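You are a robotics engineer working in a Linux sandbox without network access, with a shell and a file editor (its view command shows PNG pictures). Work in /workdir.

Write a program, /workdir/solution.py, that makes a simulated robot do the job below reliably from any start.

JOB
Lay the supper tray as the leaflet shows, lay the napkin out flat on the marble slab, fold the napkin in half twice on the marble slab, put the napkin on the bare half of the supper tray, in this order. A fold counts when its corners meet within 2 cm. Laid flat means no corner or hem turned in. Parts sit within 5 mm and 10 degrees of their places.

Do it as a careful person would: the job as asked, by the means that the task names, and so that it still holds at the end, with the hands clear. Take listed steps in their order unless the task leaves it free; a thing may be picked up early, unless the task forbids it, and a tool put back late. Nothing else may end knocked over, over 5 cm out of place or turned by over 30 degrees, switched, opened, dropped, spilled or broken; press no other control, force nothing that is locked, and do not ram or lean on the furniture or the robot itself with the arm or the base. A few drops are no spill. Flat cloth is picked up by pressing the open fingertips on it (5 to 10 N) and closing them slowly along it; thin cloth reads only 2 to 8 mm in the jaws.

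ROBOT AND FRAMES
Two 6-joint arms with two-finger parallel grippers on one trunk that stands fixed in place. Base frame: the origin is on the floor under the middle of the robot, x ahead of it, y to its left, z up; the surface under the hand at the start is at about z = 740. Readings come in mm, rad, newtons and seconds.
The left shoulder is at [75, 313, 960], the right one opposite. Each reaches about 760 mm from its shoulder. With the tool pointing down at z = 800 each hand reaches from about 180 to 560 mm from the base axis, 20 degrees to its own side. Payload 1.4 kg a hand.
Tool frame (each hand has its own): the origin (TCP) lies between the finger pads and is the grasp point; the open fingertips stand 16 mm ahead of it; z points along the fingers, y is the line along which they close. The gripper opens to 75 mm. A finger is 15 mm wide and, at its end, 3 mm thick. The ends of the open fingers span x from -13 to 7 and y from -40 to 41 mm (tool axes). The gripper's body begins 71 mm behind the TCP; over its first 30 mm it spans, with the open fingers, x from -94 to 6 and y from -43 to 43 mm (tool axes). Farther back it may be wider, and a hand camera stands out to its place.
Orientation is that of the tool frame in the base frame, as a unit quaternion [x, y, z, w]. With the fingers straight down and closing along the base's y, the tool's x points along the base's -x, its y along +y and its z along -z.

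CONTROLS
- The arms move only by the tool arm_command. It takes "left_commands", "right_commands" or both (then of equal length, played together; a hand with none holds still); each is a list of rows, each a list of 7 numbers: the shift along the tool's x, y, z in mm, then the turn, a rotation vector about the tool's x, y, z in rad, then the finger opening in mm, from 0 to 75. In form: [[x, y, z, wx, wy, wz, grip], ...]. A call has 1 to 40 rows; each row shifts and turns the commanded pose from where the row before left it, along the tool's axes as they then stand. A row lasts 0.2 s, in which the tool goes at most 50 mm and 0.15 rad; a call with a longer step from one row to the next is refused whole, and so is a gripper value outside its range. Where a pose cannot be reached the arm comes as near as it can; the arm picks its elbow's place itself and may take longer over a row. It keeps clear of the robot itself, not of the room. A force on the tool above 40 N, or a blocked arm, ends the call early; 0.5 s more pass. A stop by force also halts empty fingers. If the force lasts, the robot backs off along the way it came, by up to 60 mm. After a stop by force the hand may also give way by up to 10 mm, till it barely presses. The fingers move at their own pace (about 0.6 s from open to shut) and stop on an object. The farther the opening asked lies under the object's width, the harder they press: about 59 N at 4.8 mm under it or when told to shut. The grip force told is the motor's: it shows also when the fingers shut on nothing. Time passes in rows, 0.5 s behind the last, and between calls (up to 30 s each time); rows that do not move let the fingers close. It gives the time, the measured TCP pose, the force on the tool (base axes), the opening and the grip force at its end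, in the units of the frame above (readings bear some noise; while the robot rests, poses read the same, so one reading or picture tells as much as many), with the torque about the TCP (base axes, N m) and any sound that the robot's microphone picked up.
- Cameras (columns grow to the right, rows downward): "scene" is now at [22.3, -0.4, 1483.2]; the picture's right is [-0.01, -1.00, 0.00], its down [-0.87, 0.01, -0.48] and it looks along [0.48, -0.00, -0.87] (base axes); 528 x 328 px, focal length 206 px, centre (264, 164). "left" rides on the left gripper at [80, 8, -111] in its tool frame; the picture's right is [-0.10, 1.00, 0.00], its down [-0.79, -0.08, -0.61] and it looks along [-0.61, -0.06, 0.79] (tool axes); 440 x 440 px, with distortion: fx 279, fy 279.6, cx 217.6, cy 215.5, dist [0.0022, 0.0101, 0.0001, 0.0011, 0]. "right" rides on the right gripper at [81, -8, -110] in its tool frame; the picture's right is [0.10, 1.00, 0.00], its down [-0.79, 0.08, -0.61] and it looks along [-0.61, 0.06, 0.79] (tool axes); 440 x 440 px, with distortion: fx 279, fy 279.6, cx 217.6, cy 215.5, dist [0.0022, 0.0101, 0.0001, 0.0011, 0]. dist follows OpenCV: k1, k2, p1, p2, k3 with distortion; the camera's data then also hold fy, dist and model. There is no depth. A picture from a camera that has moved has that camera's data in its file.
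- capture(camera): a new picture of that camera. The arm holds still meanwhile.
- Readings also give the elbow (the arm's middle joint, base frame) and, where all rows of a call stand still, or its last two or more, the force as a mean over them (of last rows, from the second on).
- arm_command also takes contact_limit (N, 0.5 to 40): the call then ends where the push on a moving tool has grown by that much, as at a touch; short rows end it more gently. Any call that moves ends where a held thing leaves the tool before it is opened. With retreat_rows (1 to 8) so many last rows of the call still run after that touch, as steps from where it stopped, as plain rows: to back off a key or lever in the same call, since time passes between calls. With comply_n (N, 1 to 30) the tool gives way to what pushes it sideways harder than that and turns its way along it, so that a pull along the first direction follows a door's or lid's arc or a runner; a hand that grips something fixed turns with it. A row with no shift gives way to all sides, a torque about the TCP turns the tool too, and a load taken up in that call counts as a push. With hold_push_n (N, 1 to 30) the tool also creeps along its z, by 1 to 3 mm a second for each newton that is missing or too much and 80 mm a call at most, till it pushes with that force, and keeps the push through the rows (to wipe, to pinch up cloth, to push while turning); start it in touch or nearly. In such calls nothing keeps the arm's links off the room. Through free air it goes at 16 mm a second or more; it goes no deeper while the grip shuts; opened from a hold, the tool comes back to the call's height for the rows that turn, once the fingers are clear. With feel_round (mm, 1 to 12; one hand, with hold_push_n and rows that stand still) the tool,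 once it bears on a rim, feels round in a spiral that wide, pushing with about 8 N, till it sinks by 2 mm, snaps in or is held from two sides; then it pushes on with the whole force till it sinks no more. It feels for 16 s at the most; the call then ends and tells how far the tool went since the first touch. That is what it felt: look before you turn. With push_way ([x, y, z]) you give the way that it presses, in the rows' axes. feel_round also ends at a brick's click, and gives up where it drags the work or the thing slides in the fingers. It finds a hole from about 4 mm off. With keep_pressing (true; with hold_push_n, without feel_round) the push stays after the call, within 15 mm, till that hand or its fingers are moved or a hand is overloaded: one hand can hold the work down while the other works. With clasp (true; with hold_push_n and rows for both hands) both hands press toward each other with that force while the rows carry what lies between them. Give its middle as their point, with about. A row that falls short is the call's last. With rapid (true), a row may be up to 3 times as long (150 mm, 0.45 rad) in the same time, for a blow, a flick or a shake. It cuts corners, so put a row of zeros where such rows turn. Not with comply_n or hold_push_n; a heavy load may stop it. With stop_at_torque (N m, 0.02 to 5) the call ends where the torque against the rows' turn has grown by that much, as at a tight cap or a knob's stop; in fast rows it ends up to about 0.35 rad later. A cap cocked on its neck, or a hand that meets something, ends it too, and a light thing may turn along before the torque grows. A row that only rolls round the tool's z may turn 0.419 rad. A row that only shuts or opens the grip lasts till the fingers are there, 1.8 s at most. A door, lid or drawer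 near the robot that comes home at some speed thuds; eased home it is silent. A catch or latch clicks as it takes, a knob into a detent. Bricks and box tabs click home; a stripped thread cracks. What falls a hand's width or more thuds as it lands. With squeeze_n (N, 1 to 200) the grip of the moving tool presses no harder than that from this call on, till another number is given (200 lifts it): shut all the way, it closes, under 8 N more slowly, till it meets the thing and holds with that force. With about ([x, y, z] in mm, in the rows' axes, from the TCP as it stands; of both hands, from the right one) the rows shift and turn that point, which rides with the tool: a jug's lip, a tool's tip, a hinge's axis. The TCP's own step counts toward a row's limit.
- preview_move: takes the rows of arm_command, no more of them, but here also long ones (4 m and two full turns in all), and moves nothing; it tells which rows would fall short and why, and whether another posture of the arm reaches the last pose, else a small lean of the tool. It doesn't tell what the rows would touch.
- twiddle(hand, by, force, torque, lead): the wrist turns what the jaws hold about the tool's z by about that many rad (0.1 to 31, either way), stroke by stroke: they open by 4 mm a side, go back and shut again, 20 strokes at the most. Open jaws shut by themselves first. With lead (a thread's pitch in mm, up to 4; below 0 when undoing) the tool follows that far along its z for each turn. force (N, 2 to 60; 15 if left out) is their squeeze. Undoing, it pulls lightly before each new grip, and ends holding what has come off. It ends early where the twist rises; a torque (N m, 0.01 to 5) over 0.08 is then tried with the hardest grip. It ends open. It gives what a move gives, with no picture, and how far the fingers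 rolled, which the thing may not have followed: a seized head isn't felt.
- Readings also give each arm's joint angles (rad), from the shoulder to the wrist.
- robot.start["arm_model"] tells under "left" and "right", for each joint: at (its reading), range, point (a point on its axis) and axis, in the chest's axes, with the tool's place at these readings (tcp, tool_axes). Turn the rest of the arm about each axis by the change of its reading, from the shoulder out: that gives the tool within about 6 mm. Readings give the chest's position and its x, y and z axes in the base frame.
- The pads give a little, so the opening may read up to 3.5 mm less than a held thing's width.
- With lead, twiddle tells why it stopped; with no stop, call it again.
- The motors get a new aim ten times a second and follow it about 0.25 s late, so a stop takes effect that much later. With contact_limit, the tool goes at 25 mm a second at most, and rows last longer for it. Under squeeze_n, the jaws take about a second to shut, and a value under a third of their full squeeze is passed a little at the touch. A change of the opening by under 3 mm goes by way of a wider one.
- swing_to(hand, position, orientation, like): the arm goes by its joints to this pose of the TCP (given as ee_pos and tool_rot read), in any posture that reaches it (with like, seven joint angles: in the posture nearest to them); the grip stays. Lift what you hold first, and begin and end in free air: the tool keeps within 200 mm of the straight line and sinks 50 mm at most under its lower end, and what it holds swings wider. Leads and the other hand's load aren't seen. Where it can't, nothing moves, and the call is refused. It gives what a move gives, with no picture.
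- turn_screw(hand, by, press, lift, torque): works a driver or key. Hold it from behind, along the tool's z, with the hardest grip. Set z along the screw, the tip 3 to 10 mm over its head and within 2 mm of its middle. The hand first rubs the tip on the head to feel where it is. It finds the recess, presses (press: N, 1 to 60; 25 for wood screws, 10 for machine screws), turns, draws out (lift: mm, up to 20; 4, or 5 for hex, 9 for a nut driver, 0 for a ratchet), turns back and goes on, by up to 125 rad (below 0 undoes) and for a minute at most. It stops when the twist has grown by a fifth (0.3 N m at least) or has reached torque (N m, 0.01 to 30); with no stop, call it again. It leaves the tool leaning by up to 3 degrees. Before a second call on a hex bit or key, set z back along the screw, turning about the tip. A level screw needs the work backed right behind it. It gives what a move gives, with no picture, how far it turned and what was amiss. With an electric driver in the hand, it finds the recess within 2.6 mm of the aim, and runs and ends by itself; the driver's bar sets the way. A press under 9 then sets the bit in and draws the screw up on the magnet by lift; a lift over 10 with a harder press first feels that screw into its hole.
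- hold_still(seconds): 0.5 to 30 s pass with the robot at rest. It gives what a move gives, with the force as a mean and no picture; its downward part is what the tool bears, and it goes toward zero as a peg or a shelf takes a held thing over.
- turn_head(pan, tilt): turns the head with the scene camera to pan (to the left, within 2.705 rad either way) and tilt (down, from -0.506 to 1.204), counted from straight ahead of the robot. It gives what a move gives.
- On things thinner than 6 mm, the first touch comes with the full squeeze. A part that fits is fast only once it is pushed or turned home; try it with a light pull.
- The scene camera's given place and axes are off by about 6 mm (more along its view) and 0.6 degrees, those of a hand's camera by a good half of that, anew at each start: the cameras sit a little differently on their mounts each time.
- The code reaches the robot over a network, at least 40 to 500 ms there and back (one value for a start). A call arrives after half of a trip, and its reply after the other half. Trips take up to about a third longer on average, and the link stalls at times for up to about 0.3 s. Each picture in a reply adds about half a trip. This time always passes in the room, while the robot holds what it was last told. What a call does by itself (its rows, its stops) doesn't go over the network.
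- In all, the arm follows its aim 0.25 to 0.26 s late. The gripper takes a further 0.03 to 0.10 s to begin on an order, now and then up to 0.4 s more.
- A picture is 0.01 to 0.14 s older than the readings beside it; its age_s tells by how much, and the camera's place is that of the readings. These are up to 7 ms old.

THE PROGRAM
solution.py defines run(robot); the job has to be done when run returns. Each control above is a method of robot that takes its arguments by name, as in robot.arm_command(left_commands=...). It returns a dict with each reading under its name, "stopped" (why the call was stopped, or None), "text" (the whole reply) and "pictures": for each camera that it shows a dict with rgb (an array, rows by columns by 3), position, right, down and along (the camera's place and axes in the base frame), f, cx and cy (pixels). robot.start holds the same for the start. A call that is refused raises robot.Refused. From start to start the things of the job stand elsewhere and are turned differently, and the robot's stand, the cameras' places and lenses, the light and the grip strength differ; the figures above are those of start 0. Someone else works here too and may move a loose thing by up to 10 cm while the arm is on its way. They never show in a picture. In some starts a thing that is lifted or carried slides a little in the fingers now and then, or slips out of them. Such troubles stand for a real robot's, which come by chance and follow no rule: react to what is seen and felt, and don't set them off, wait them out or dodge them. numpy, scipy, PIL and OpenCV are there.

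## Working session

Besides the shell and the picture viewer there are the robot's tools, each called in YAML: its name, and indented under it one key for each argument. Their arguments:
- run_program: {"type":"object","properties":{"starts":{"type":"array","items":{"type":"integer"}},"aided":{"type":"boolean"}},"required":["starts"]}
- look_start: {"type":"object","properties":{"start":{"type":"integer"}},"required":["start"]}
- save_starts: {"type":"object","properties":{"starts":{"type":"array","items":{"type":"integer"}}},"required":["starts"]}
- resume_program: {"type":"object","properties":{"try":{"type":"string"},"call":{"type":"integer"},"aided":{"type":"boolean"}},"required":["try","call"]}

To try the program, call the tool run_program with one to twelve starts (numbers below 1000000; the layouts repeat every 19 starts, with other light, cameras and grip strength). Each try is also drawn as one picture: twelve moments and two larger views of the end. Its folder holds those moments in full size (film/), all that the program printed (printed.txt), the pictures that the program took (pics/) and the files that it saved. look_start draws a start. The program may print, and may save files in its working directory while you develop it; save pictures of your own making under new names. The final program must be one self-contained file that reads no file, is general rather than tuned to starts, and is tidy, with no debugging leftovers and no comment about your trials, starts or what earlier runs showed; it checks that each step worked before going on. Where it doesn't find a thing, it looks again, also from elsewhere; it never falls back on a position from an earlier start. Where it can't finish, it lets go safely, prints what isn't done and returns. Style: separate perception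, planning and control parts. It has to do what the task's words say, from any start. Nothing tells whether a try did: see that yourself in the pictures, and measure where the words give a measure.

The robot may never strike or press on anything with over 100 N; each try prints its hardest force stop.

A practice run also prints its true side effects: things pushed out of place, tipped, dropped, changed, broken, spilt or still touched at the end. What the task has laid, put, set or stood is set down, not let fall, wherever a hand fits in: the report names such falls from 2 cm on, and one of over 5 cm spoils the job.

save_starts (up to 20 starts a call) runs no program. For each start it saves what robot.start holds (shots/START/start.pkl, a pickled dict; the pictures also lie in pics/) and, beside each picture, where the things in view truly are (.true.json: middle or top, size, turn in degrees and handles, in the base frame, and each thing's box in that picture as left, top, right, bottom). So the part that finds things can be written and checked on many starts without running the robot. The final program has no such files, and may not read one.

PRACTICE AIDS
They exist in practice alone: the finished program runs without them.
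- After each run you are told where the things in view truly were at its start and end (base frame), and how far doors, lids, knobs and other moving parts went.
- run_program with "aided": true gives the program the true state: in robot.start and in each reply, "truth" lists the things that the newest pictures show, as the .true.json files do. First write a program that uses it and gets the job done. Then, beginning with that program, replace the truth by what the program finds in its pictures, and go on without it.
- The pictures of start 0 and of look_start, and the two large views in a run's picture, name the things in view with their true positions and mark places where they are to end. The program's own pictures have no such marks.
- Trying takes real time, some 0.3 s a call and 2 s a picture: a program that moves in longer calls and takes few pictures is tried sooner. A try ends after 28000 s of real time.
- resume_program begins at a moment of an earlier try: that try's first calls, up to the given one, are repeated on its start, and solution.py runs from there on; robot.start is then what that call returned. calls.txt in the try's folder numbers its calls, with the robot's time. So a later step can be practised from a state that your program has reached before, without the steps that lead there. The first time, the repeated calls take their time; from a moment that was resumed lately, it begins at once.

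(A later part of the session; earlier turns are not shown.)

run_program:
  starts: [10,13,7,8,17,29,32,27]
  aided: true

```text
start 10: the program ran to its end; ended at 209 s after 105 calls; force stops 0; side effects: supper napkin is still touched; picture: runs/017_start10/film.png
truly, at the start (base frame, mm): pudding cup middle [523.0, 489.0, 767.0], turned -138.0 degrees; cream bottle middle [343.0, 545.0, 790.0], turned 62.0 degrees; cinnamon shaker middle [371.0, 628.0, 769.0], turned -80.0 degrees; pudding spoon middle [264.0, 494.0, 765.0], turned -99.0 degrees; napkin middle [332.0, 213.0, 758.0], its own corners [[353.0, 291.0, 741.0], [363.0, 166.0, 741.0], [297.0, 111.0, 741.0], [220.0, 259.0, 741.0]], 32% lying open; marble slab top [365.0, 230.0, 740.0], turned -90.0 degrees; bare half of the supper tray top [286.0, -100.0, 748.0], turned -90.0 degrees; supper tray middle [350.0, -100.0, 752.0], turned -90.0 degrees; serving board middle [357.0, 475.0, 750.0], turned -99.0 degrees
truly, at the end (base frame, mm): pudding cup middle [523.0, 489.0, 767.0], turned -138.0 degrees; cream bottle middle [343.0, 545.0, 790.0], turned 62.0 degrees; cinnamon shaker middle [371.0, 628.0, 769.0], turned -80.0 degrees; pudding spoon middle [264.0, 494.0, 765.0], turned -99.0 degrees; napkin middle [386.0, 220.0, 744.0], its own corners [[521.0, 371.0, 741.0], [533.0, 85.0, 741.0], [272.0, 82.0, 756.0], [247.0, 307.0, 744.0]], 88% lying open; marble slab top [365.0, 230.0, 740.0], turned -90.0 degrees; supper tray middle [350.0, -100.0, 752.0], turned -90.0 degrees; supper tray leaflet middle [728.0, 152.0, 873.0], turned -103.0 degrees; serving board middle [357.0, 475.0, 750.0], turned -99.0 degrees
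truly, parts that move: left lid clip turns from 0 (shut) to 70 (open) degrees: 70 at the start, 70 to 70 on the way, 70 at the end
CRASH Trouble('no pinch')
real time 373 cpu 5

start 13: the program ran to its end; ended at 206 s after 113 calls; force stops 0; side effects: supper napkin is still touched; picture: runs/017_start13/film.png
truly, at the start (base frame, mm): pudding cup middle [396.0, 541.0, 777.0], turned 153.0 degrees; cream bottle middle [331.0, 447.0, 790.0], turned 67.0 degrees; cinnamon shaker middle [176.0, 541.0, 769.0], turned 83.0 degrees; pudding spoon middle [244.0, 503.0, 765.0], turned -87.0 degrees; napkin middle [332.0, 213.0, 758.0], its own corners [[353.0, 291.0, 741.0], [363.0, 166.0, 741.0], [297.0, 111.0, 741.0], [220.0, 259.0, 741.0]], 32% lying open; marble slab top [365.0, 230.0, 740.0], turned -90.0 degrees; bare half of the supper tray top [286.0, -100.0, 748.0], turned -90.0 degrees; supper tray middle [350.0, -100.0, 752.0], turned -90.0 degrees; serving board middle [339.0, 504.0, 750.0], turned -87.0 degrees; supper tray leaflet middle [689.0, 282.0, 873.0], turned -96.0 degrees
truly, at the end (base frame, mm): pudding cup middle [396.0, 541.0, 777.0], turned 153.0 degrees; cream bottle middle [331.0, 447.0, 790.0], turned 67.0 degrees; cinnamon shaker middle [176.0, 541.0, 769.0], turned 83.0 degrees; pudding spoon middle [244.0, 503.0, 765.0], turned -87.0 degrees; napkin middle [422.0, 213.0, 743.0], its own corners [[553.0, 356.0, 741.0], [546.0, 103.0, 740.0], [280.0, 72.0, 746.0], [282.0, 313.0, 741.0]], 85% lying open; marble slab top [365.0, 230.0, 740.0], turned -90.0 degrees; bare half of the supper tray top [286.0, -100.0, 748.0], turned -90.0 degrees; supper tray middle [350.0, -100.0, 752.0], turned -90.0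 degrees; supper tray leaflet middle [689.0, 282.0, 873.0], turned -96.0 degrees; serving board middle [339.0, 504.0, 750.0], turned -87.0 degrees
truly, parts that move: left lid clip turns from 0 (shut) to 70 (open) degrees: 70 at the start, 70 to 70 on the way, 70 at the end
CRASH Trouble('no pinch')
real time 314 cpu 6

start 7: the program ran to its end; ended at 298 s after 138 calls; force stops 0; side effects: supper napkin is still touched; picture: runs/017_start7/film.png
truly, at the start (base frame, mm): pudding cup middle [439.0, 498.0, 777.0], turned -133.0 degrees; cream bottle middle [298.0, 679.0, 780.0], turned -99.0 degrees; cinnamon shaker middle [463.0, 596.0, 779.0], turned 175.0 degrees; pudding spoon middle [234.0, 567.0, 765.0], turned -92.0 degrees; napkin middle [332.0, 263.0, 758.0], its own corners [[353.0, 341.0, 741.0], [363.0, 216.0, 741.0], [296.0, 161.0, 741.0], [219.0, 309.0, 741.0]], 32% lying open; marble slab top [365.0, 280.0, 740.0], turned -90.0 degrees; bare half of the supper tray top [286.0, -50.0, 748.0], turned -90.0 degrees; supper tray middle [350.0, -50.0, 752.0], turned -90.0 degrees; serving board middle [328.0, 559.0, 750.0], turned -92.0 degrees
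truly, at the end (base frame, mm): pudding cup middle [439.0, 498.0, 777.0], turned -133.0 degrees; cinnamon shaker middle [463.0, 596.0, 779.0], turned 175.0 degrees; napkin middle [404.0, 287.0, 746.0], its own corners [[521.0, 436.0, 745.0], [331.0, 341.0, 767.0], [261.0, 152.0, 752.0], [536.0, 154.0, 747.0]], 75% lying open; marble slab top [365.0, 280.0, 740.0], turned -90.0 degrees; bare half of the supper tray top [286.0, -50.0, 748.0], turned -90.0 degrees; supper tray middle [350.0, -50.0, 752.0], turned -90.0 degrees; serving board middle [328.0, 559.0, 750.0], turned -92.0 degrees; supper tray leaflet middle [689.0, 327.0, 873.0], turned -75.0 degrees
truly, parts that move: left lid clip turns from 0 (shut) to 70 (open) degrees: 70 at the start, 70 to 70 on the way, 70 at the end
CRASH Trouble('no pinch')
real time 500 cpu 6

start 8: the program ran to its end; ended at 257 s after 132 calls; force stops 0; side effects: none; picture: runs/017_start8/film.png
truly, at the start (base frame, mm): pudding cup middle [359.0, 544.0, 767.0], turned 29.0 degrees; cinnamon shaker middle [448.0, 400.0, 779.0], turned -92.0 degrees; pudding spoon middle [258.0, 385.0, 765.0], turned -85.0 degrees; napkin middle [332.0, 113.0, 758.0], its own corners [[353.0, 191.0, 741.0], [363.0, 66.0, 741.0], [297.0, 11.0, 741.0], [220.0, 159.0, 741.0]], 32% lying open; bare half of the supper tray top [286.0, -200.0, 748.0], turned -90.0 degrees; supper tray middle [350.0, -200.0, 752.0], turned -90.0 degrees; serving board middle [352.0, 391.0, 750.0], turned -85.0 degrees
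truly, at the end (base frame, mm): pudding cup middle [359.0, 544.0, 767.0], turned 29.0 degrees; cream bottle middle [171.0, 486.0, 780.0], turned -167.0 degrees; pudding spoon middle [258.0, 385.0, 765.0], turned -85.0 degrees; napkin middle [415.0, 130.0, 741.0], its own corners [[546.0, 287.0, 741.0], [568.0, -1.0, 741.0], [281.0, -22.0, 750.0], [269.0, 255.0, 741.0]], 96% lying open; marble slab top [365.0, 130.0, 740.0], turned -90.0 degrees; supper tray middle [350.0, -200.0, 752.0], turned -90.0 degrees; supper tray leaflet middle [722.0, 110.0, 873.0], turned -109.0 degrees; serving board middle [352.0, 391.0, 750.0], turned -85.0 degrees
truly, parts that move: left lid clip turns from 0 (shut) to 70 (open) degrees: 70 at the start, 70 to 70 on the way, 70 at the end
CRASH Trouble('no pinch')
real time 383 cpu 6

start 17: the program ran to its end; ended at 225 s after 111 calls; force stops 0; side effects: supper napkin is still touched; picture: runs/017_start17/film.png
truly, at the start (base frame, mm): pudding cup middle [427.0, 599.0, 767.0], turned -156.0 degrees; cream bottle middle [531.0, 471.0, 790.0], turned 18.0 degrees; cinnamon shaker middle [311.0, 361.0, 769.0], turned -157.0 degrees; pudding spoon middle [311.0, 491.0, 765.0], turned -91.0 degrees; napkin middle [382.0, 163.0, 758.0], its own corners [[403.0, 241.0, 741.0], [413.0, 116.0, 741.0], [347.0, 61.0, 741.0], [270.0, 209.0, 741.0]], 32% lying open; marble slab top [415.0, 180.0, 740.0], turned -90.0 degrees; bare half of the supper tray top [336.0, -150.0, 748.0], turned -90.0 degrees; supper tray middle [400.0, -150.0, 752.0], turned -90.0 degrees; serving board middle [406.0, 486.0, 750.0], turned -91.0 degrees; supper tray leaflet middle [751.0, 83.0, 873.0], turned -85.0 degrees
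truly, at the end (base frame, mm): cream bottle middle [531.0, 471.0, 790.0], turned 18.0 degrees; cinnamon shaker middle [311.0, 361.0, 769.0], turned -157.0 degrees; pudding spoon middle [311.0, 491.0, 765.0], turned -91.0 degrees; napkin middle [421.0, 171.0, 741.0], its own corners [[561.0, 324.0, 741.0], [562.0, 39.0, 741.0], [276.0, 21.0, 745.0], [274.0, 309.0, 741.0]], 97% lying open; marble slab top [415.0, 180.0, 740.0], turned -90.0 degrees; bare half of the supper tray top [336.0, -150.0, 748.0], turned -90.0 degrees; supper tray leaflet middle [751.0, 83.0, 873.0], turned -85.0 degrees; supper tray middle [400.0, -150.0, 752.0], turned -90.0 degrees
truly, parts that move: left lid clip turns from 0 (shut) to 70 (open) degrees: 70 at the start, 70 to 70 on the way, 70 at the end
CRASH Trouble('no pinch')
real time 344 cpu 6

start 29: the program ran to its end; ended at 211 s after 111 calls; force stops 1, the hardest at 40 N; side effects: supper napkin is still touched; picture: runs/017_start29/film.png
truly, at the start (base frame, mm): pudding cup middle [522.0, 490.0, 767.0], turned -138.0 degrees; cream bottle middle [343.0, 545.0, 790.0], turned 62.0 degrees; cinnamon shaker middle [371.0, 628.0, 769.0], turned -80.0 degrees; pudding spoon middle [264.0, 494.0, 765.0], turned -99.0 degrees; napkin middle [332.0, 213.0, 758.0], its own corners [[353.0, 291.0, 741.0], [363.0, 166.0, 741.0], [297.0, 111.0, 741.0], [219.0, 259.0, 741.0]], 32% lying open; marble slab top [365.0, 230.0, 740.0], turned -90.0 degrees; bare half of the supper tray top [286.0, -100.0, 748.0], turned -90.0 degrees; supper tray middle [350.0, -100.0, 752.0], turned -90.0 degrees; serving board middle [357.0, 476.0, 750.0], turned -99.0 degrees
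truly, at the end (base frame, mm): pudding cup middle [522.0, 490.0, 767.0], turned -138.0 degrees; cream bottle middle [343.0, 545.0, 790.0], turned 62.0 degrees; pudding spoon middle [264.0, 494.0, 765.0], turned -99.0 degrees; napkin middle [419.0, 222.0, 743.0], its own corners [[550.0, 376.0, 741.0], [511.0, 98.0, 741.0], [290.0, 65.0, 751.0], [271.0, 352.0, 741.0]], 91% lying open; marble slab top [365.0, 230.0, 740.0], turned -90.0 degrees; bare half of the supper tray top [286.0, -100.0, 748.0], turned -90.0 degrees; supper tray middle [350.0, -100.0, 752.0], turned -90.0 degrees; supper tray leaflet middle [728.0, 152.0, 873.0], turned -103.0 degrees; serving board middle [357.0, 476.0, 750.0], turned -99.0 degrees
truly, parts that move: left lid clip turns from 0 (shut) to 70 (open) degrees: 70 at the start, 70 to 70 on the way, 70 at the end
CRASH Trouble('no pinch')
real time 313 cpu 6

start 32: the program ran to its end; ended at 182 s after 80 calls; force stops 0; side effects: none; picture: runs/017_start32/film.png
truly, at the start (base frame, mm): pudding cup middle [396.0, 541.0, 777.0], turned 153.0 degrees; cream bottle middle [331.0, 447.0, 790.0], turned 68.0 degrees; cinnamon shaker middle [176.0, 541.0, 769.0], turned 83.0 degrees; pudding spoon middle [244.0, 503.0, 765.0], turned -87.0 degrees; napkin middle [332.0, 213.0, 758.0], its own corners [[353.0, 291.0, 741.0], [363.0, 166.0, 741.0], [297.0, 111.0, 741.0], [219.0, 259.0, 741.0]], 32% lying open; marble slab top [365.0, 230.0, 740.0], turned -90.0 degrees; bare half of the supper tray top [286.0, -100.0, 748.0], turned -90.0 degrees; supper tray middle [350.0, -100.0, 752.0], turned -90.0 degrees; serving board middle [339.0, 504.0, 750.0], turned -87.0 degrees; supper tray leaflet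 middle [689.0, 282.0, 873.0], turned -96.0 degrees
truly, at the end (base frame, mm): pudding cup middle [396.0, 541.0, 777.0], turned 153.0 degrees; cream bottle middle [330.0, 448.0, 790.0], turned 67.0 degrees; cinnamon shaker middle [176.0, 541.0, 769.0], turned 83.0 degrees; pudding spoon middle [244.0, 503.0, 765.0], turned -87.0 degrees; napkin middle [402.0, 238.0, 744.0], its own corners [[500.0, 381.0, 741.0], [553.0, 104.0, 741.0], [284.0, 90.0, 741.0], [262.0, 324.0, 741.0]], 84% lying open; marble slab top [365.0, 230.0, 740.0], turned -90.0 degrees; supper tray middle [350.0, -100.0, 752.0], turned -90.0 degrees; supper tray leaflet middle [689.0, 282.0, 873.0], turned -96.0 degrees; serving board middle [339.0, 504.0, 750.0], turned -87.0 degrees
truly, parts that move: left lid clip turns from 0 (shut) to 70 (open) degrees: 70 at the start, 70 to 70 on the way, 70 at the end
CRASH Trouble('a straight move is out of reach')
real time 293 cpu 5

start 27: the program ran to its end; ended at 208 s after 114 calls; force stops 0; side effects: none; picture: runs/017_start27/film.png
truly, at the start (base frame, mm): pudding cup middle [359.0, 544.0, 767.0], turned 29.0 degrees; cinnamon shaker middle [448.0, 400.0, 779.0], turned -92.0 degrees; pudding spoon middle [258.0, 385.0, 765.0], turned -85.0 degrees; napkin middle [332.0, 113.0, 758.0], its own corners [[353.0, 191.0, 741.0], [363.0, 66.0, 741.0], [297.0, 11.0, 741.0], [220.0, 159.0, 741.0]], 32% lying open; marble slab top [365.0, 130.0, 740.0], turned -90.0 degrees; bare half of the supper tray top [286.0, -200.0, 748.0], turned -90.0 degrees; supper tray middle [350.0, -200.0, 752.0], turned -90.0 degrees; serving board middle [352.0, 391.0, 750.0], turned -85.0 degrees
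truly, at the end (base frame, mm): pudding cup middle [359.0, 544.0, 767.0], turned 29.0 degrees; cream bottle middle [171.0, 486.0, 780.0], turned -167.0 degrees; cinnamon shaker middle [448.0, 400.0, 779.0], turned -92.0 degrees; pudding spoon middle [258.0, 385.0, 765.0], turned -85.0 degrees; napkin middle [414.0, 142.0, 742.0], its own corners [[550.0, 293.0, 741.0], [566.0, 11.0, 741.0], [273.0, -11.0, 743.0], [270.0, 262.0, 741.0]], 95% lying open; marble slab top [365.0, 130.0, 740.0], turned -90.0 degrees; bare half of the supper tray top [286.0, -200.0, 748.0], turned -90.0 degrees; supper tray leaflet middle [722.0, 110.0, 873.0], turned -109.0 degrees; supper tray middle [350.0, -200.0, 752.0], turned -90.0 degrees; serving board middle [352.0, 391.0, 750.0], turned -85.0 degrees
truly, parts that move: left lid clip turns from 0 (shut) to 70 (open) degrees: 70 at the start, 70 to 70 on the way, 70 at the end
CRASH Trouble('no pinch')
real time 303 cpu 6
```

```bash
cd /workdir; for r in runs/017_start*; do echo $r $(grep variant $r/out.txt) $(grep shut $r/out.txt | tail -n +2| cut -d' ' -f3-) $(grep -o "open': [0-9.]*" $r/out.txt | cut -d' ' -f2) $(grep -c False $r/out.txt); grep "fold1\|RESULT" $r/out.txt; done
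```

```text
runs/017_start10 40 variant 5 [2.2, 1.6] [0.0, 1.0] [0.0, 1.0] [0.0, 1.0] 0.32 0.41 0.87 0
runs/017_start13 40 variant 4 [1.4, 1.8] [0.0, 0.0] [1.8, 0.0] [1.8, 0.0] 0.32 0.4 0.85 0
runs/017_start17 40 variant 3 [1.5, 1.1] [0.0, 0.0] [0.0, 0.0] [0.8, 0.0] 0.32 0.4 0.97 0
runs/017_start27 40 variant 0 [1.6, 1.2] [0.0, 0.0] [0.0, 0.0] [0.0, 0.0] 0.32 0.43 0.96 0
runs/017_start29 40 variant 6 [1.7, 1.4] [1.7, 0.0] [1.7, 0.0] [1.7, 0.0] 0.32 0.37 0.91 0
runs/017_start32 40 variant 1 [2.2, 2.0] 0.32 0.42 0.84 0
runs/017_start7 40 variant 2 [1.8, 1.4] [0.0, 1.6] [1.8, 1.6] [1.8, 0.0] [1.8, 0.0] [1.8, 0.0] 0.32 0.41 0.74 0.8 0
    (fold1b if n%3==2 else fold1)(x);x.look()
  File "solution.py", line 907, in fold1b
runs/017_start8 40 variant 7 [0.0, 1.5] [0.0, 1.5] [2.1, 1.5] [0.0, 0.0] [0.0, 0.0] [0.0, 0.0] 0.32 0.42 0.95 0
```

```bash
cd /workdir; ls; ls dev; cat b.sh; wc -l dev/*.py
```

```text
__pycache__
b.sh
dev
mont.py
pics
runs
shots
solution.py
start0
tab.py
tmp
ba.py
devlog.py
fake.py
fit.py
fit2.py
kin0.py
lg.py
ov.py
p0_geometry.py
p1_views.py
p4_planning.py
p5_clothplan.py
p6_control.py
pv.py
x_base.py
x_cal.py
x_close.py
x_cloth.py
x_clothlib.py
x_lib2.py
x_pin.py
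cd /workdir/dev; cat p0_geometry.py p1_views.py p4_planning.py p5_clothplan.py p6_control.py x_base.py "$@" devlog.py > ../solution.py; python3 -m py_compile ../solution.py; date
rm -rf /workdir/tmp/lock*
   79 dev/ba.py
   29 dev/devlog.py
   32 dev/fake.py
   41 dev/fit.py
   24 dev/fit2.py
   52 dev/kin0.py
    7 dev/lg.py
   15 dev/ov.py
  244 dev/p0_geometry.py
  202 dev/p1_views.py
  104 dev/p4_planning.py
   85 dev/p5_clothplan.py
  109 dev/p6_control.py
   14 dev/pv.py
   44 dev/x_base.py
   45 dev/x_cal.py
   19 dev/x_close.py
   10 dev/x_cloth.py
   75 dev/x_clothlib.py
   56 dev/x_lib2.py
    5 dev/x_pin.py
 1291 total
```

```bash
cd /workdir; cat dev/p0_geometry.py dev/p1_views.py
```

```text
"""Lays the supper tray, then flattens the napkin, folds it twice and puts it on the tray.

Parts: geometry, perception, planning, control and the job. Lengths are in mm, angles in rad."""

import cv2
import numpy as np
from scipy import ndimage
from scipy.optimize import least_squares
from scipy.sparse.csgraph import dijkstra
from scipy.spatial.transform import Rotation

# ======================================================================================
# Geometry
# ======================================================================================

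TABLE_Z = 740.0
JOINTS = [0, 1, 3, 4, 5, 6]          # the third of the seven readings is no joint
UP = np.array([0.0, 0.0, 1.0])


def norm(v):
    return np.linalg.norm(v, axis=-1)


def unit(v):
    return np.asarray(v, float) / np.maximum(norm(v), 1e-9)[..., None]


def turn(vector):
    """Rotation matrices of rotation vectors."""
    vector = np.asarray(vector, float)
    return Rotation.from_rotvec(vector.reshape(-1, 3)).as_matrix().reshape(vector.shape + (3,))


def turn_vector(matrix):
    return Rotation.from_matrix(matrix.reshape(-1, 3, 3)).as_rotvec().reshape(matrix.shape[:-1])


def about(axis, angle):
    return turn(np.asarray(angle, float)[..., None] * axis)


def apply(matrix, vector):
    return (matrix @ np.asarray(vector, float)[..., None])[..., 0]


def wrap(angle, period=2 * np.pi):
    return (angle + period / 2) % period - period / 2


def heading(v):
    return np.arctan2(np.asarray(v)[..., 1], np.asarray(v)[..., 0])


def way(angle):
    return np.stack([np.cos(angle), np.sin(angle), np.zeros_like(angle)], -1)


def at_height(point, z):
    return np.stack(np.broadcast_arrays(np.asarray(point)[..., 0], np.asarray(point)[..., 1], z), -1).astype(float)


def combinations(*ranges):
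    return [grid.ravel() for grid in np.meshgrid(*ranges, indexing="ij")]


def tool_axes(yaw, tilt=0.0):
    """Fingers down, the hand's back toward the heading yaw, the tips swung that way by tilt."""
    return about(UP, yaw) @ about([0, 1, 0], np.pi - np.asarray(tilt))


def camera_axes(picture):
    return turn(turn_vector(np.array([picture["right"], picture["down"], picture["along"]]).T))


class Kinematics:
    """One arm's joints, from the model that the robot gives. All methods take arrays of poses too."""

    MARGIN = 0.09
    LEVEL = np.array([0, 0, np.pi / 2, 0, np.pi / 2, 0])    # the posture with the tool pointing along x

    def __init__(self, start, side):
        model = start["arm_model"][side]
        chest, origin = np.array(start["chest axes"]).T, np.array(start["chest position"])
        self.at = np.array(model["at"])[JOINTS]
        limits = np.array(model["range"])[JOINTS]
        self.low, self.high = limits[:, 0] + self.MARGIN, limits[:, 1] - self.MARGIN
        self.points = np.array(model["point"])[JOINTS] @ chest.T + origin
        self.axes = unit(np.array(model["axis"])[JOINTS] @ chest.T)
        self.tcp = chest @ model["tcp"] + origin
        self.tool = turn(turn_vector(chest @ np.array(model["tool_axes"]).T))
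        self.base = self.points[0]
        self.level = self.chain(self.LEVEL)

    def chain(self, q):
        """The tool's place and axes, and each joint's point and axis."""
        steps = about(self.axes, q - self.at)
        rot, shift, points, axes = np.eye(3) + 0 * steps[..., 0, :, :], 0.0, [], []
        for joint, (point, axis) in enumerate(zip(self.points, self.axes)):
            points.append(rot @ point + shift)
            axes.append(rot @ axis)
            rot = rot @ steps[..., joint, :, :]
            shift = points[-1] - rot @ point
        return rot @ self.tcp + shift, rot @ self.tool, np.stack(points, -2), np.stack(axes, -2)

    def pose(self, q):
        return self.chain(q)[:2]

    def bearing(self, point):
        return heading(np.asarray(point)[..., :2] - self.base[:2])

    def solve(self, place, axes):
        """Joint angles for a pose with the elbow up, whatever the joints' limits; NaN if it is too far."""
        tcp, tool, points, joint_axes = self.level
        wrist0 = at_height(points[4], points[5, 2])
        wrist = place + axes @ (tool.T @ (wrist0 - tcp))
        yaw = self.bearing(wrist) - self.bearing(wrist0)
        rest = about(UP, -yaw) @ axes @ tool.T
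        pitch = np.arctan2(-rest[..., 2, 0], rest[..., 0, 0])
        swing = np.arcsin(np.clip(rest[..., 1, 0], -1, 1))
        roll = np.arctan2(-rest[..., 1, 2], rest[..., 1, 1])
        shoulder, elbow, bend, end0, end = [norm(p[..., :2] - self.base[:2]) - 1j * p[..., 2]
                                            for p in (*points[1:4], wrist0, wrist)]
        upper, fore = elbow - shoulder, bend - elbow
        span = end - (end0 - bend) * np.exp(1j * pitch) - shoulder
        with np.errstate(invalid="ignore"):
            lift = np.arccos((abs(upper) ** 2 + abs(span) ** 2 - abs(fore) ** 2) / (2 * abs(upper * span)))
        first = np.angle(span / upper) - lift
        second = np.angle((span - upper * np.exp(1j * np.nan_to_num(first))) / fore)
        return self.LEVEL + np.stack([yaw * joint_axes[0, 2], wrap(first), wrap(second - first), wrap(pitch - second),
                                      swing * joint_axes[4, 2], roll * joint_axes[5, 0]], -1)


class ArmModel:
    """Where a hand and its camera truly are at given motor angles.

    The 15 errors are joint offsets, a shift of the base, and a shift and a turn of the camera."""

    SPREAD = np.r_[np.radians([0.6, 0.4, 0.4, 3, 3, 3]), 20, 20, 8, 3.5, 3.5, 3.5, np.radians([0.25] * 3)]
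    BACKLASH = np.radians([0.2, 0.08, 0.05, 0.09, 0.14, 0.1])

    def __init__(self, start, side):
        self.side, self.kin = side, Kinematics(start, side)
        picture = start["pictures"][side]
        self.mount_place = self.kin.tool.T @ (picture["position"] - self.kin.tcp)
        self.mount_axes = self.kin.tool.T @ camera_axes(picture)
        self.errors = np.zeros(15)

    def pose(self, q):
        place, axes = self.kin.pose(q + self.errors[:6])
        return place + self.errors[6:9], axes

    def solve(self, place, axes):
        """Motor angles for true poses, and whether the arm can take them neither stretched out nor folded up."""
        q = self.kin.solve(place - self.errors[6:9], axes) - self.errors[:6]
        good = ((q > self.kin.low + 0.02) & (q < self.kin.high - 0.02)).all(-1) & (np.abs(q[..., 2] - 1.39) < 0.94)
        return np.nan_to_num(q), good

    def mount(self):
        return self.mount_place + self.errors[9:12], turn(self.errors[12:]) @ self.mount_axes

    def camera(self, q):
        (place, axes), (offset, mount) = self.pose(q), self.mount()
        return place + axes @ offset, axes @ mount

    def camera_jacobian(self, q):
        """Shift and turn of the camera for a change of each error."""
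        place, axes, points, joint_axes = self.kin.chain(q + self.errors[:6])
        jac = np.zeros((6, 15))
        jac[:3, :6] = np.cross(joint_axes, place + axes @ self.mount()[0] - points).T
        jac[3:, :6], jac[:3, 6:9], jac[:3, 9:12], jac[3:, 12:] = joint_axes.T, np.eye(3), axes, axes
        return jac

    def balls(self, q, opening):
        """Middles and radii of balls that fill the fingers, the hand and the arm, in this order."""
        place, axes, points, joint_axes = self.kin.chain(q + self.errors[:6])
        hand = hand_balls(opening, self.mount_place[1])
        shoulder, elbow, bend, wrist = np.moveaxis(points[..., 1:5, :], -2, 0)
        outward = joint_axes[..., 4, :] * self.kin.level[3][4, 2]
        links = [(wrist + 15 * outward, 42), (bend, 42)]
        links += [(bend + (elbow - bend) * t, 48) for t in (0.25, 0.5, 0.75, 1)]
        links += [(elbow + (shoulder - elbow) * t, 42) for t in (0.2, 0.4, 0.6, 0.8, 1)]
        links += [(points[..., 0, :], 45)]
        middles = np.concatenate([place[..., None, :] + hand[:, :3] @ np.swapaxes(axes, -1, -2),
                                  np.stack([link[0] for link in links], -2)], -2)
        return middles + self.errors[6:9], np.r_[hand[:, 3], [link[1] for link in links]]


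FINGERTIP = np.array([6.5, 1.7, 15.5])      # the shut +y finger's end as the hand's camera sees it
TIPS = np.array([2.0, 0.0, 16.0])           # the point between the fingertips
FINGER_SECTIONS = [(16, -3, 7, 2.5), (-16, -26, 8, 6.5), (-53, -70, 8, 23), (-70, -90, 8, 25)]  # z, x from, x to, thickness
FINGER_BALLS, HAND_BALLS, UPPER_ARM_BALLS = slice(0, 30), slice(0, 45), slice(-6, None)


def hand_balls(opening, camera_y):
    """Rows of x, y, z and radius in tool axes."""
    finger = [(4.5, 13.5, 2.5), (-1, 13.5, 2.5), (4, 4, 3), (-8, 4, 3), (4, -7, 3.5), (-15, -7, 3.5), (3, -19, 4.5),
              (-10, -19, 4.5), (-24, -19, 4.5), (0, -35, 8), (-18, -35, 8), (-37, -35, 8), (-4, -59, 14), (-40, -59, 14),
              (-78, -61, 14)]
    balls = [(x, side * (opening / 2 + r - 0.7), z, r) for x, z, r in finger for side in (-1, 1)]
    balls += [(x, y, -76, 15) for x in (-10, -44, -78) for y in (-34, 0, 34)]
    balls += [(-44, 0, -105, 34), (-44, 0, -135, 33), (-44, 0, -166, 35), (10, 0, -120, 10), (45, 0, -120, 10),
              (88, camera_y, -120, 21)]
    return np.array(balls, float)


def hand_hulls(opening):
    """Convex pieces of the gripper in tool axes: two for each finger, then the body."""
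    hulls = []
    for side in (-1, 1):
        for pair in zip(FINGER_SECTIONS, FINGER_SECTIONS[1:]):
            hulls.append([[x, side * (opening / 2 + y), z] for z, x0, x1, thick in pair
                          for x in (x0, x1) for y in (0, thick)])
    hulls.append([[x, y, z] for x in (-92, -12) for y in (-48, 48) for z in (-62, -100)])
    hulls.append([[x, y + opening / 2, z] for x in (-12, 8) for y in (-37, 26) for z in (-62, -75)])
    return [np.array(h, float) for h in hulls]


class Box:
    def __init__(self, middle, half, axes=np.eye(3)):
        self.middle, self.half, self.axes = np.asarray(middle, float), np.asarray(half, float), axes

    def distance(self, points):
        beyond = np.abs((points - self.middle) @ self.axes) - self.half
        return norm(np.maximum(beyond, 0)) + np.minimum(beyond.max(-1), 0)


class Cylinder:
    def __init__(self, foot, axis, length, radius):
        self.middle, self.axis, self.half = foot + axis * length / 2, axis, np.array([length / 2, radius])

    def distance(self, points):
        along = (points - self.middle) @ self.axis
        beyond = np.stack([np.abs(along), norm(points - self.middle - along[..., None] * self.axis)], -1) - self.half
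        return norm(np.maximum(beyond, 0)) + np.minimum(beyond.max(-1), 0)


class Balls:
    def __init__(self, middles, radii):
        self.middles, self.radii = middles, radii

    def distance(self, points):
        squares = (points ** 2).sum(-1)[..., None] - 2 * points @ self.middles.T + (self.middles ** 2).sum(-1)
        return (np.sqrt(np.abs(squares)) - self.radii).min(-1)


# ======================================================================================
# Perception: pictures and calibration
# ======================================================================================

class Grid:
    """A level raster; rows run along x, columns along y."""

    def __init__(self, low, high, step=1.0):
        self.low, self.step = np.asarray(low, float)[:2], step
        self.shape = tuple(np.ceil((np.asarray(high)[:2] - self.low) / step).astype(int))

    def points(self, z=TABLE_Z):
        x, y = np.indices(self.shape) * self.step + self.low[:, None, None]
        return np.stack([x, y, np.full(self.shape, z)], -1)

    def place(self, pixels):
        return np.asarray(pixels, float)[..., ::-1] * self.step + self.low

    def pixel(self, places):
        return ((np.asarray(places)[..., :2] - self.low) / self.step)[..., ::-1]


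def sample(image, pixels, outside=0):
    """The image's values at pixels of any shape."""
    flat = np.asarray(pixels, np.float32).reshape(-1, 2)
    padded = np.resize(flat, (len(flat) // 512 + 1, 512, 2))
    values = cv2.remap(image, padded, None, cv2.INTER_LINEAR, borderValue=(outside,) * 4)
    return values.reshape(-1, *image.shape[2:])[:len(flat)].reshape(np.shape(pixels)[:-1] + image.shape[2:])


def disc(radius):
    return cv2.getStructuringElement(cv2.MORPH_ELLIPSE, (2 * int(radius) + 1,) * 2)


def blur(image, sigma):
    return cv2.GaussianBlur(np.asarray(image, np.float32), (0, 0), sigma)


class View:
    """A hand camera's picture and where it was taken from."""

    def __init__(self, picture, model, q, opening):
        self.rgb = np.ascontiguousarray(picture["rgb"])
        self.matrix = np.array([[picture["f"], 0, picture["cx"]],
                                [0, picture.get("fy", picture["f"]), picture["cy"]], [0, 0, 1]])
        self.dist = np.array(picture.get("dist", np.zeros(5)), float)
        self.model, self.q, self.opening = model, q, opening
        self.slack = np.zeros(6)
        self.locate()

    def locate(self):
        self.tool = self.model.pose(self.q + self.slack)
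        self.place, self.axes = self.model.camera(self.q + self.slack)

    def project(self, points):
        local = (np.asarray(points) - self.place) @ self.axes
        depth = np.maximum(local[..., 2], 1.0)
        x, y = local[..., 0] / depth, local[..., 1] / depth
        k1, k2, p1, p2 = self.dist[:4]
        r2 = x * x + y * y
        near = r2 < 4
        radial = 1 + near * (k1 * r2 + k2 * r2 * r2)
        u = x * radial + near * (2 * p1 * x * y + p2 * (r2 + 2 * x * x))
        v = y * radial + near * (p1 * (r2 + 2 * y * y) + 2 * p2 * x * y)
        return np.stack([u, v], -1) * self.matrix.diagonal()[:2] + self.matrix[:2, 2]

    def local_rays(self, pixels):
        flat = cv2.undistortPoints(np.array(pixels, float).reshape(-1, 1, 2), self.matrix, self.dist)
        return np.c_[flat.reshape(-1, 2), np.ones(len(flat))].reshape(np.shape(pixels)[:-1] + (3,))

    def on_level(self, pixels, z=TABLE_Z):
        rays = self.local_rays(pixels) @ self.axes.T
        return self.place + rays * ((z - self.place[2]) / np.minimum(rays[..., 2:], -1e-3))

    def free(self, margin=2):
        """1 where the picture shows something else than the own gripper."""
        mask = np.zeros(self.rgb.shape[:2], np.uint8)
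        for hull in hand_hulls(self.opening):
            pixels = self.project(hull @ self.tool[1].T + self.tool[0])
            cv2.fillConvexPoly(mask, cv2.convexHull(np.int32(np.round(pixels))), 1)
        return 1 - cv2.dilate(mask, disc(margin))


def find_fingertips(views):
    """Pixels of the two open fingertips: the fingers stay dark while the background changes."""
    zoom = 4
    bright = np.max([blur(v.rgb[..., 0], 0.6) for v in views], 0)
    view, tips = views[0], []
    for side in (-1, 1):
        tip = (FINGERTIP + [0, view.opening / 2, 0]) * [1, side, 1]
        left, top = np.int32(view.project(view.tool[0] + view.tool[1] @ tip)) - 30
        patch = cv2.resize(bright[top:top + 80, left:left + 60], None, fx=zoom, fy=zoom, interpolation=cv2.INTER_CUBIC)
        labels, _ = ndimage.label(patch < (np.percentile(patch, 4) + np.percentile(patch, 65)) / 2)
        rows, columns = np.nonzero(labels == np.bincount(labels[-1], minlength=2)[1:].argmax() + 1)
        if len(rows) > 1000 and rows.min() > 0:
            pixel = np.array([columns[rows < rows.min() + 10].mean() + 0.5, rows.min()]) / zoom - 0.5
            tips.append((tip, view.local_rays(pixel + [left, top])))
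    return tips


class Calibration:
    """Finds both arms' errors from the table's texture in overlapping pictures, and from the fingertips."""

    SLACK = np.radians([0.12, 0.08, 0.08, 0.15, 0.15, 0.15])

    def __init__(self, models):
        self.models, self.views, self.tips = list(models), [], {}
        self.features, self.pairs, self.rays = [], [], []
        self.sift = cv2.SIFT_create(1200, contrastThreshold=0.01)

    def add(self, view):
        middle = view.on_level([220, 130])
        grid = Grid(np.maximum(middle[:2] - 380, [150, -2000]), np.minimum(middle[:2] + 380, [800, 2000]))
        if min(grid.shape) < 100:
            return
        points = grid.points()
        pixels = view.project(points)
        smooth = blur(view.rgb, 1.5)
        red = (smooth[..., 0] > 1.9 * smooth[..., 1]) & (smooth[..., 2] > 0.55 * smooth[..., 1])
        usable = view.free(16) & (cv2.dilate(np.uint8(red | (smooth.max(2) < 50)), disc(7)) == 0)
        mask = (sample(usable, pixels) > 0) & (np.linalg.norm(points - view.place, axis=2) < 2 * (view.place[2] - TABLE_Z))
        grey = sample(cv2.cvtColor(view.rgb, cv2.COLOR_RGB2GRAY), pixels)
        keys, codes = self.sift.detectAndCompute(grey, cv2.erode(np.uint8(mask), disc(5)))
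        if len(keys) < 20:
            return
        places = grid.place([k.pt for k in keys])
        rays = view.local_rays(view.project(np.c_[places, np.full(len(places), TABLE_Z)]))
        for index, (other_places, other_rays, other_codes) in enumerate(self.features):
            found = np.array([(a.queryIdx, a.trainIdx) for a, b in cv2.BFMatcher().knnMatch(codes, other_codes, k=2)
                              if a.distance < 0.78 * b.distance
                              and np.abs(places[a.queryIdx] - other_places[a.trainIdx]).max() < 110])
            if len(found) >= 12:
                _, good = cv2.findHomography(places[found[:, 0]], other_places[found[:, 1]], cv2.RANSAC, 1.6)
                found = found[good.ravel() > 0]
            if len(found) >= 12:
                for a, b in found[::len(found) // 50 + 1]:
                    self.pairs.append((len(self.views), index))
                    self.rays.append((rays[a], other_rays[b]))
        self.views.append(view)
        self.features.append((places, rays, codes))

    def solve(self, scales=(30, 15, 8, 4, 2, 1.2, 0.8, 0.6, 0.6, 0.6)):
        """Refines the errors; gives the median mismatch in pixels."""
        pairs, rays = np.array(self.pairs), np.array(self.rays)
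        spread = np.concatenate([ArmModel.SPREAD] * 2 + [self.SLACK] * len(self.views))
        for scale in scales:
            state = np.concatenate([m.errors for m in self.models] + [v.slack for v in self.views])
            miss, jac = self._match_terms(pairs, rays)
            weight = np.repeat(1 / (1 + (miss ** 2).sum(1) / scale ** 2), 2) / 0.6
            rows, misses = [jac * weight[:, None], np.diag(1 / spread)], [miss.ravel() * weight, state / spread]
            for index, model in enumerate(self.models):
                own, own_jac = numeric_jacobian(lambda errors: self._own_terms(model, errors), model.errors,
                                                1e-3 * ArmModel.SPREAD)
                rows.append(np.pad(own_jac, ((0, 0), (15 * index, len(state) - 15 * index - 15))))
                misses.append(own)
            rows = np.vstack(rows)
            state = state - np.linalg.solve(rows.T @ rows, rows.T @ np.concatenate(misses))
            for model, errors in zip(self.models, state[:30].reshape(2, 15)):
                model.errors = errors
            for view, slack in zip(self.views, state[30:].reshape(-1, 6)):
                view.slack = slack
                view.locate()
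        return float(np.median(np.linalg.norm(miss, axis=1)))

    def _match_terms(self, pairs, rays):
        """How far apart the two rays of each match meet the table, and the derivatives of that."""
        count = len(self.views)
        chain = np.zeros((count, 6, 30 + 6 * count))
        for index, view in enumerate(self.views):
            first, camera = 15 * self.models.index(view.model), view.model.camera_jacobian(view.q)
            chain[index, :, first:first + 15] = camera
            chain[index, :, 30 + 6 * index:36 + 6 * index] = camera[:, :6]
        origins = np.array([v.place for v in self.views])[pairs]
        ways = np.einsum("nkij,nkj->nki", np.array([v.axes for v in self.views])[pairs], rays)
        reach = ways * (TABLE_Z - origins[..., 2:]) / ways[..., 2:]
        flatten = np.eye(3)[:2] - (ways[..., :2] / ways[..., 2:])[..., None] * UP
        local = np.concatenate([flatten, np.cross(reach[:, :, None], flatten)], -1)
        pixel = ((reach ** 2).sum(2) / -reach[..., 2]).mean(1) / self.views[0].matrix[0, 0]
        jac = np.zeros((len(pairs), 2, count, 6))
        jac[np.arange(len(pairs)), :, pairs[:, 0]] = local[:, 0]
        jac[np.arange(len(pairs)), :, pairs[:, 1]] = -local[:, 1]
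        hits = (origins + reach)[..., :2]
        jac = (jac / pixel[:, None, None, None]).reshape(-1, 6 * count) @ chain.reshape(6 * count, -1)
        return (hits[:, 0] - hits[:, 1]) / pixel[:, None], jac

    def _own_terms(self, model, errors):
        """The fingertips show where they should, and the hand is near its reading at the start."""
        kept, model.errors = model.errors, errors
        terms = [(model.pose(model.kin.at)[0] - model.kin.tcp) / 5.0]
        place, axes = model.mount()
        for tip, ray in self.tips.get(model.side, []):
            local = (tip - place) @ axes
            terms.append((local[:2] / local[2] - ray[:2]) / 0.002)
        model.errors = kept
        return np.concatenate(terms)


def numeric_jacobian(function, x, steps):
    value = function(x)
    return value, np.array([(function(x + d) - value) / s for d, s in zip(np.diag(steps), steps)]).T
```

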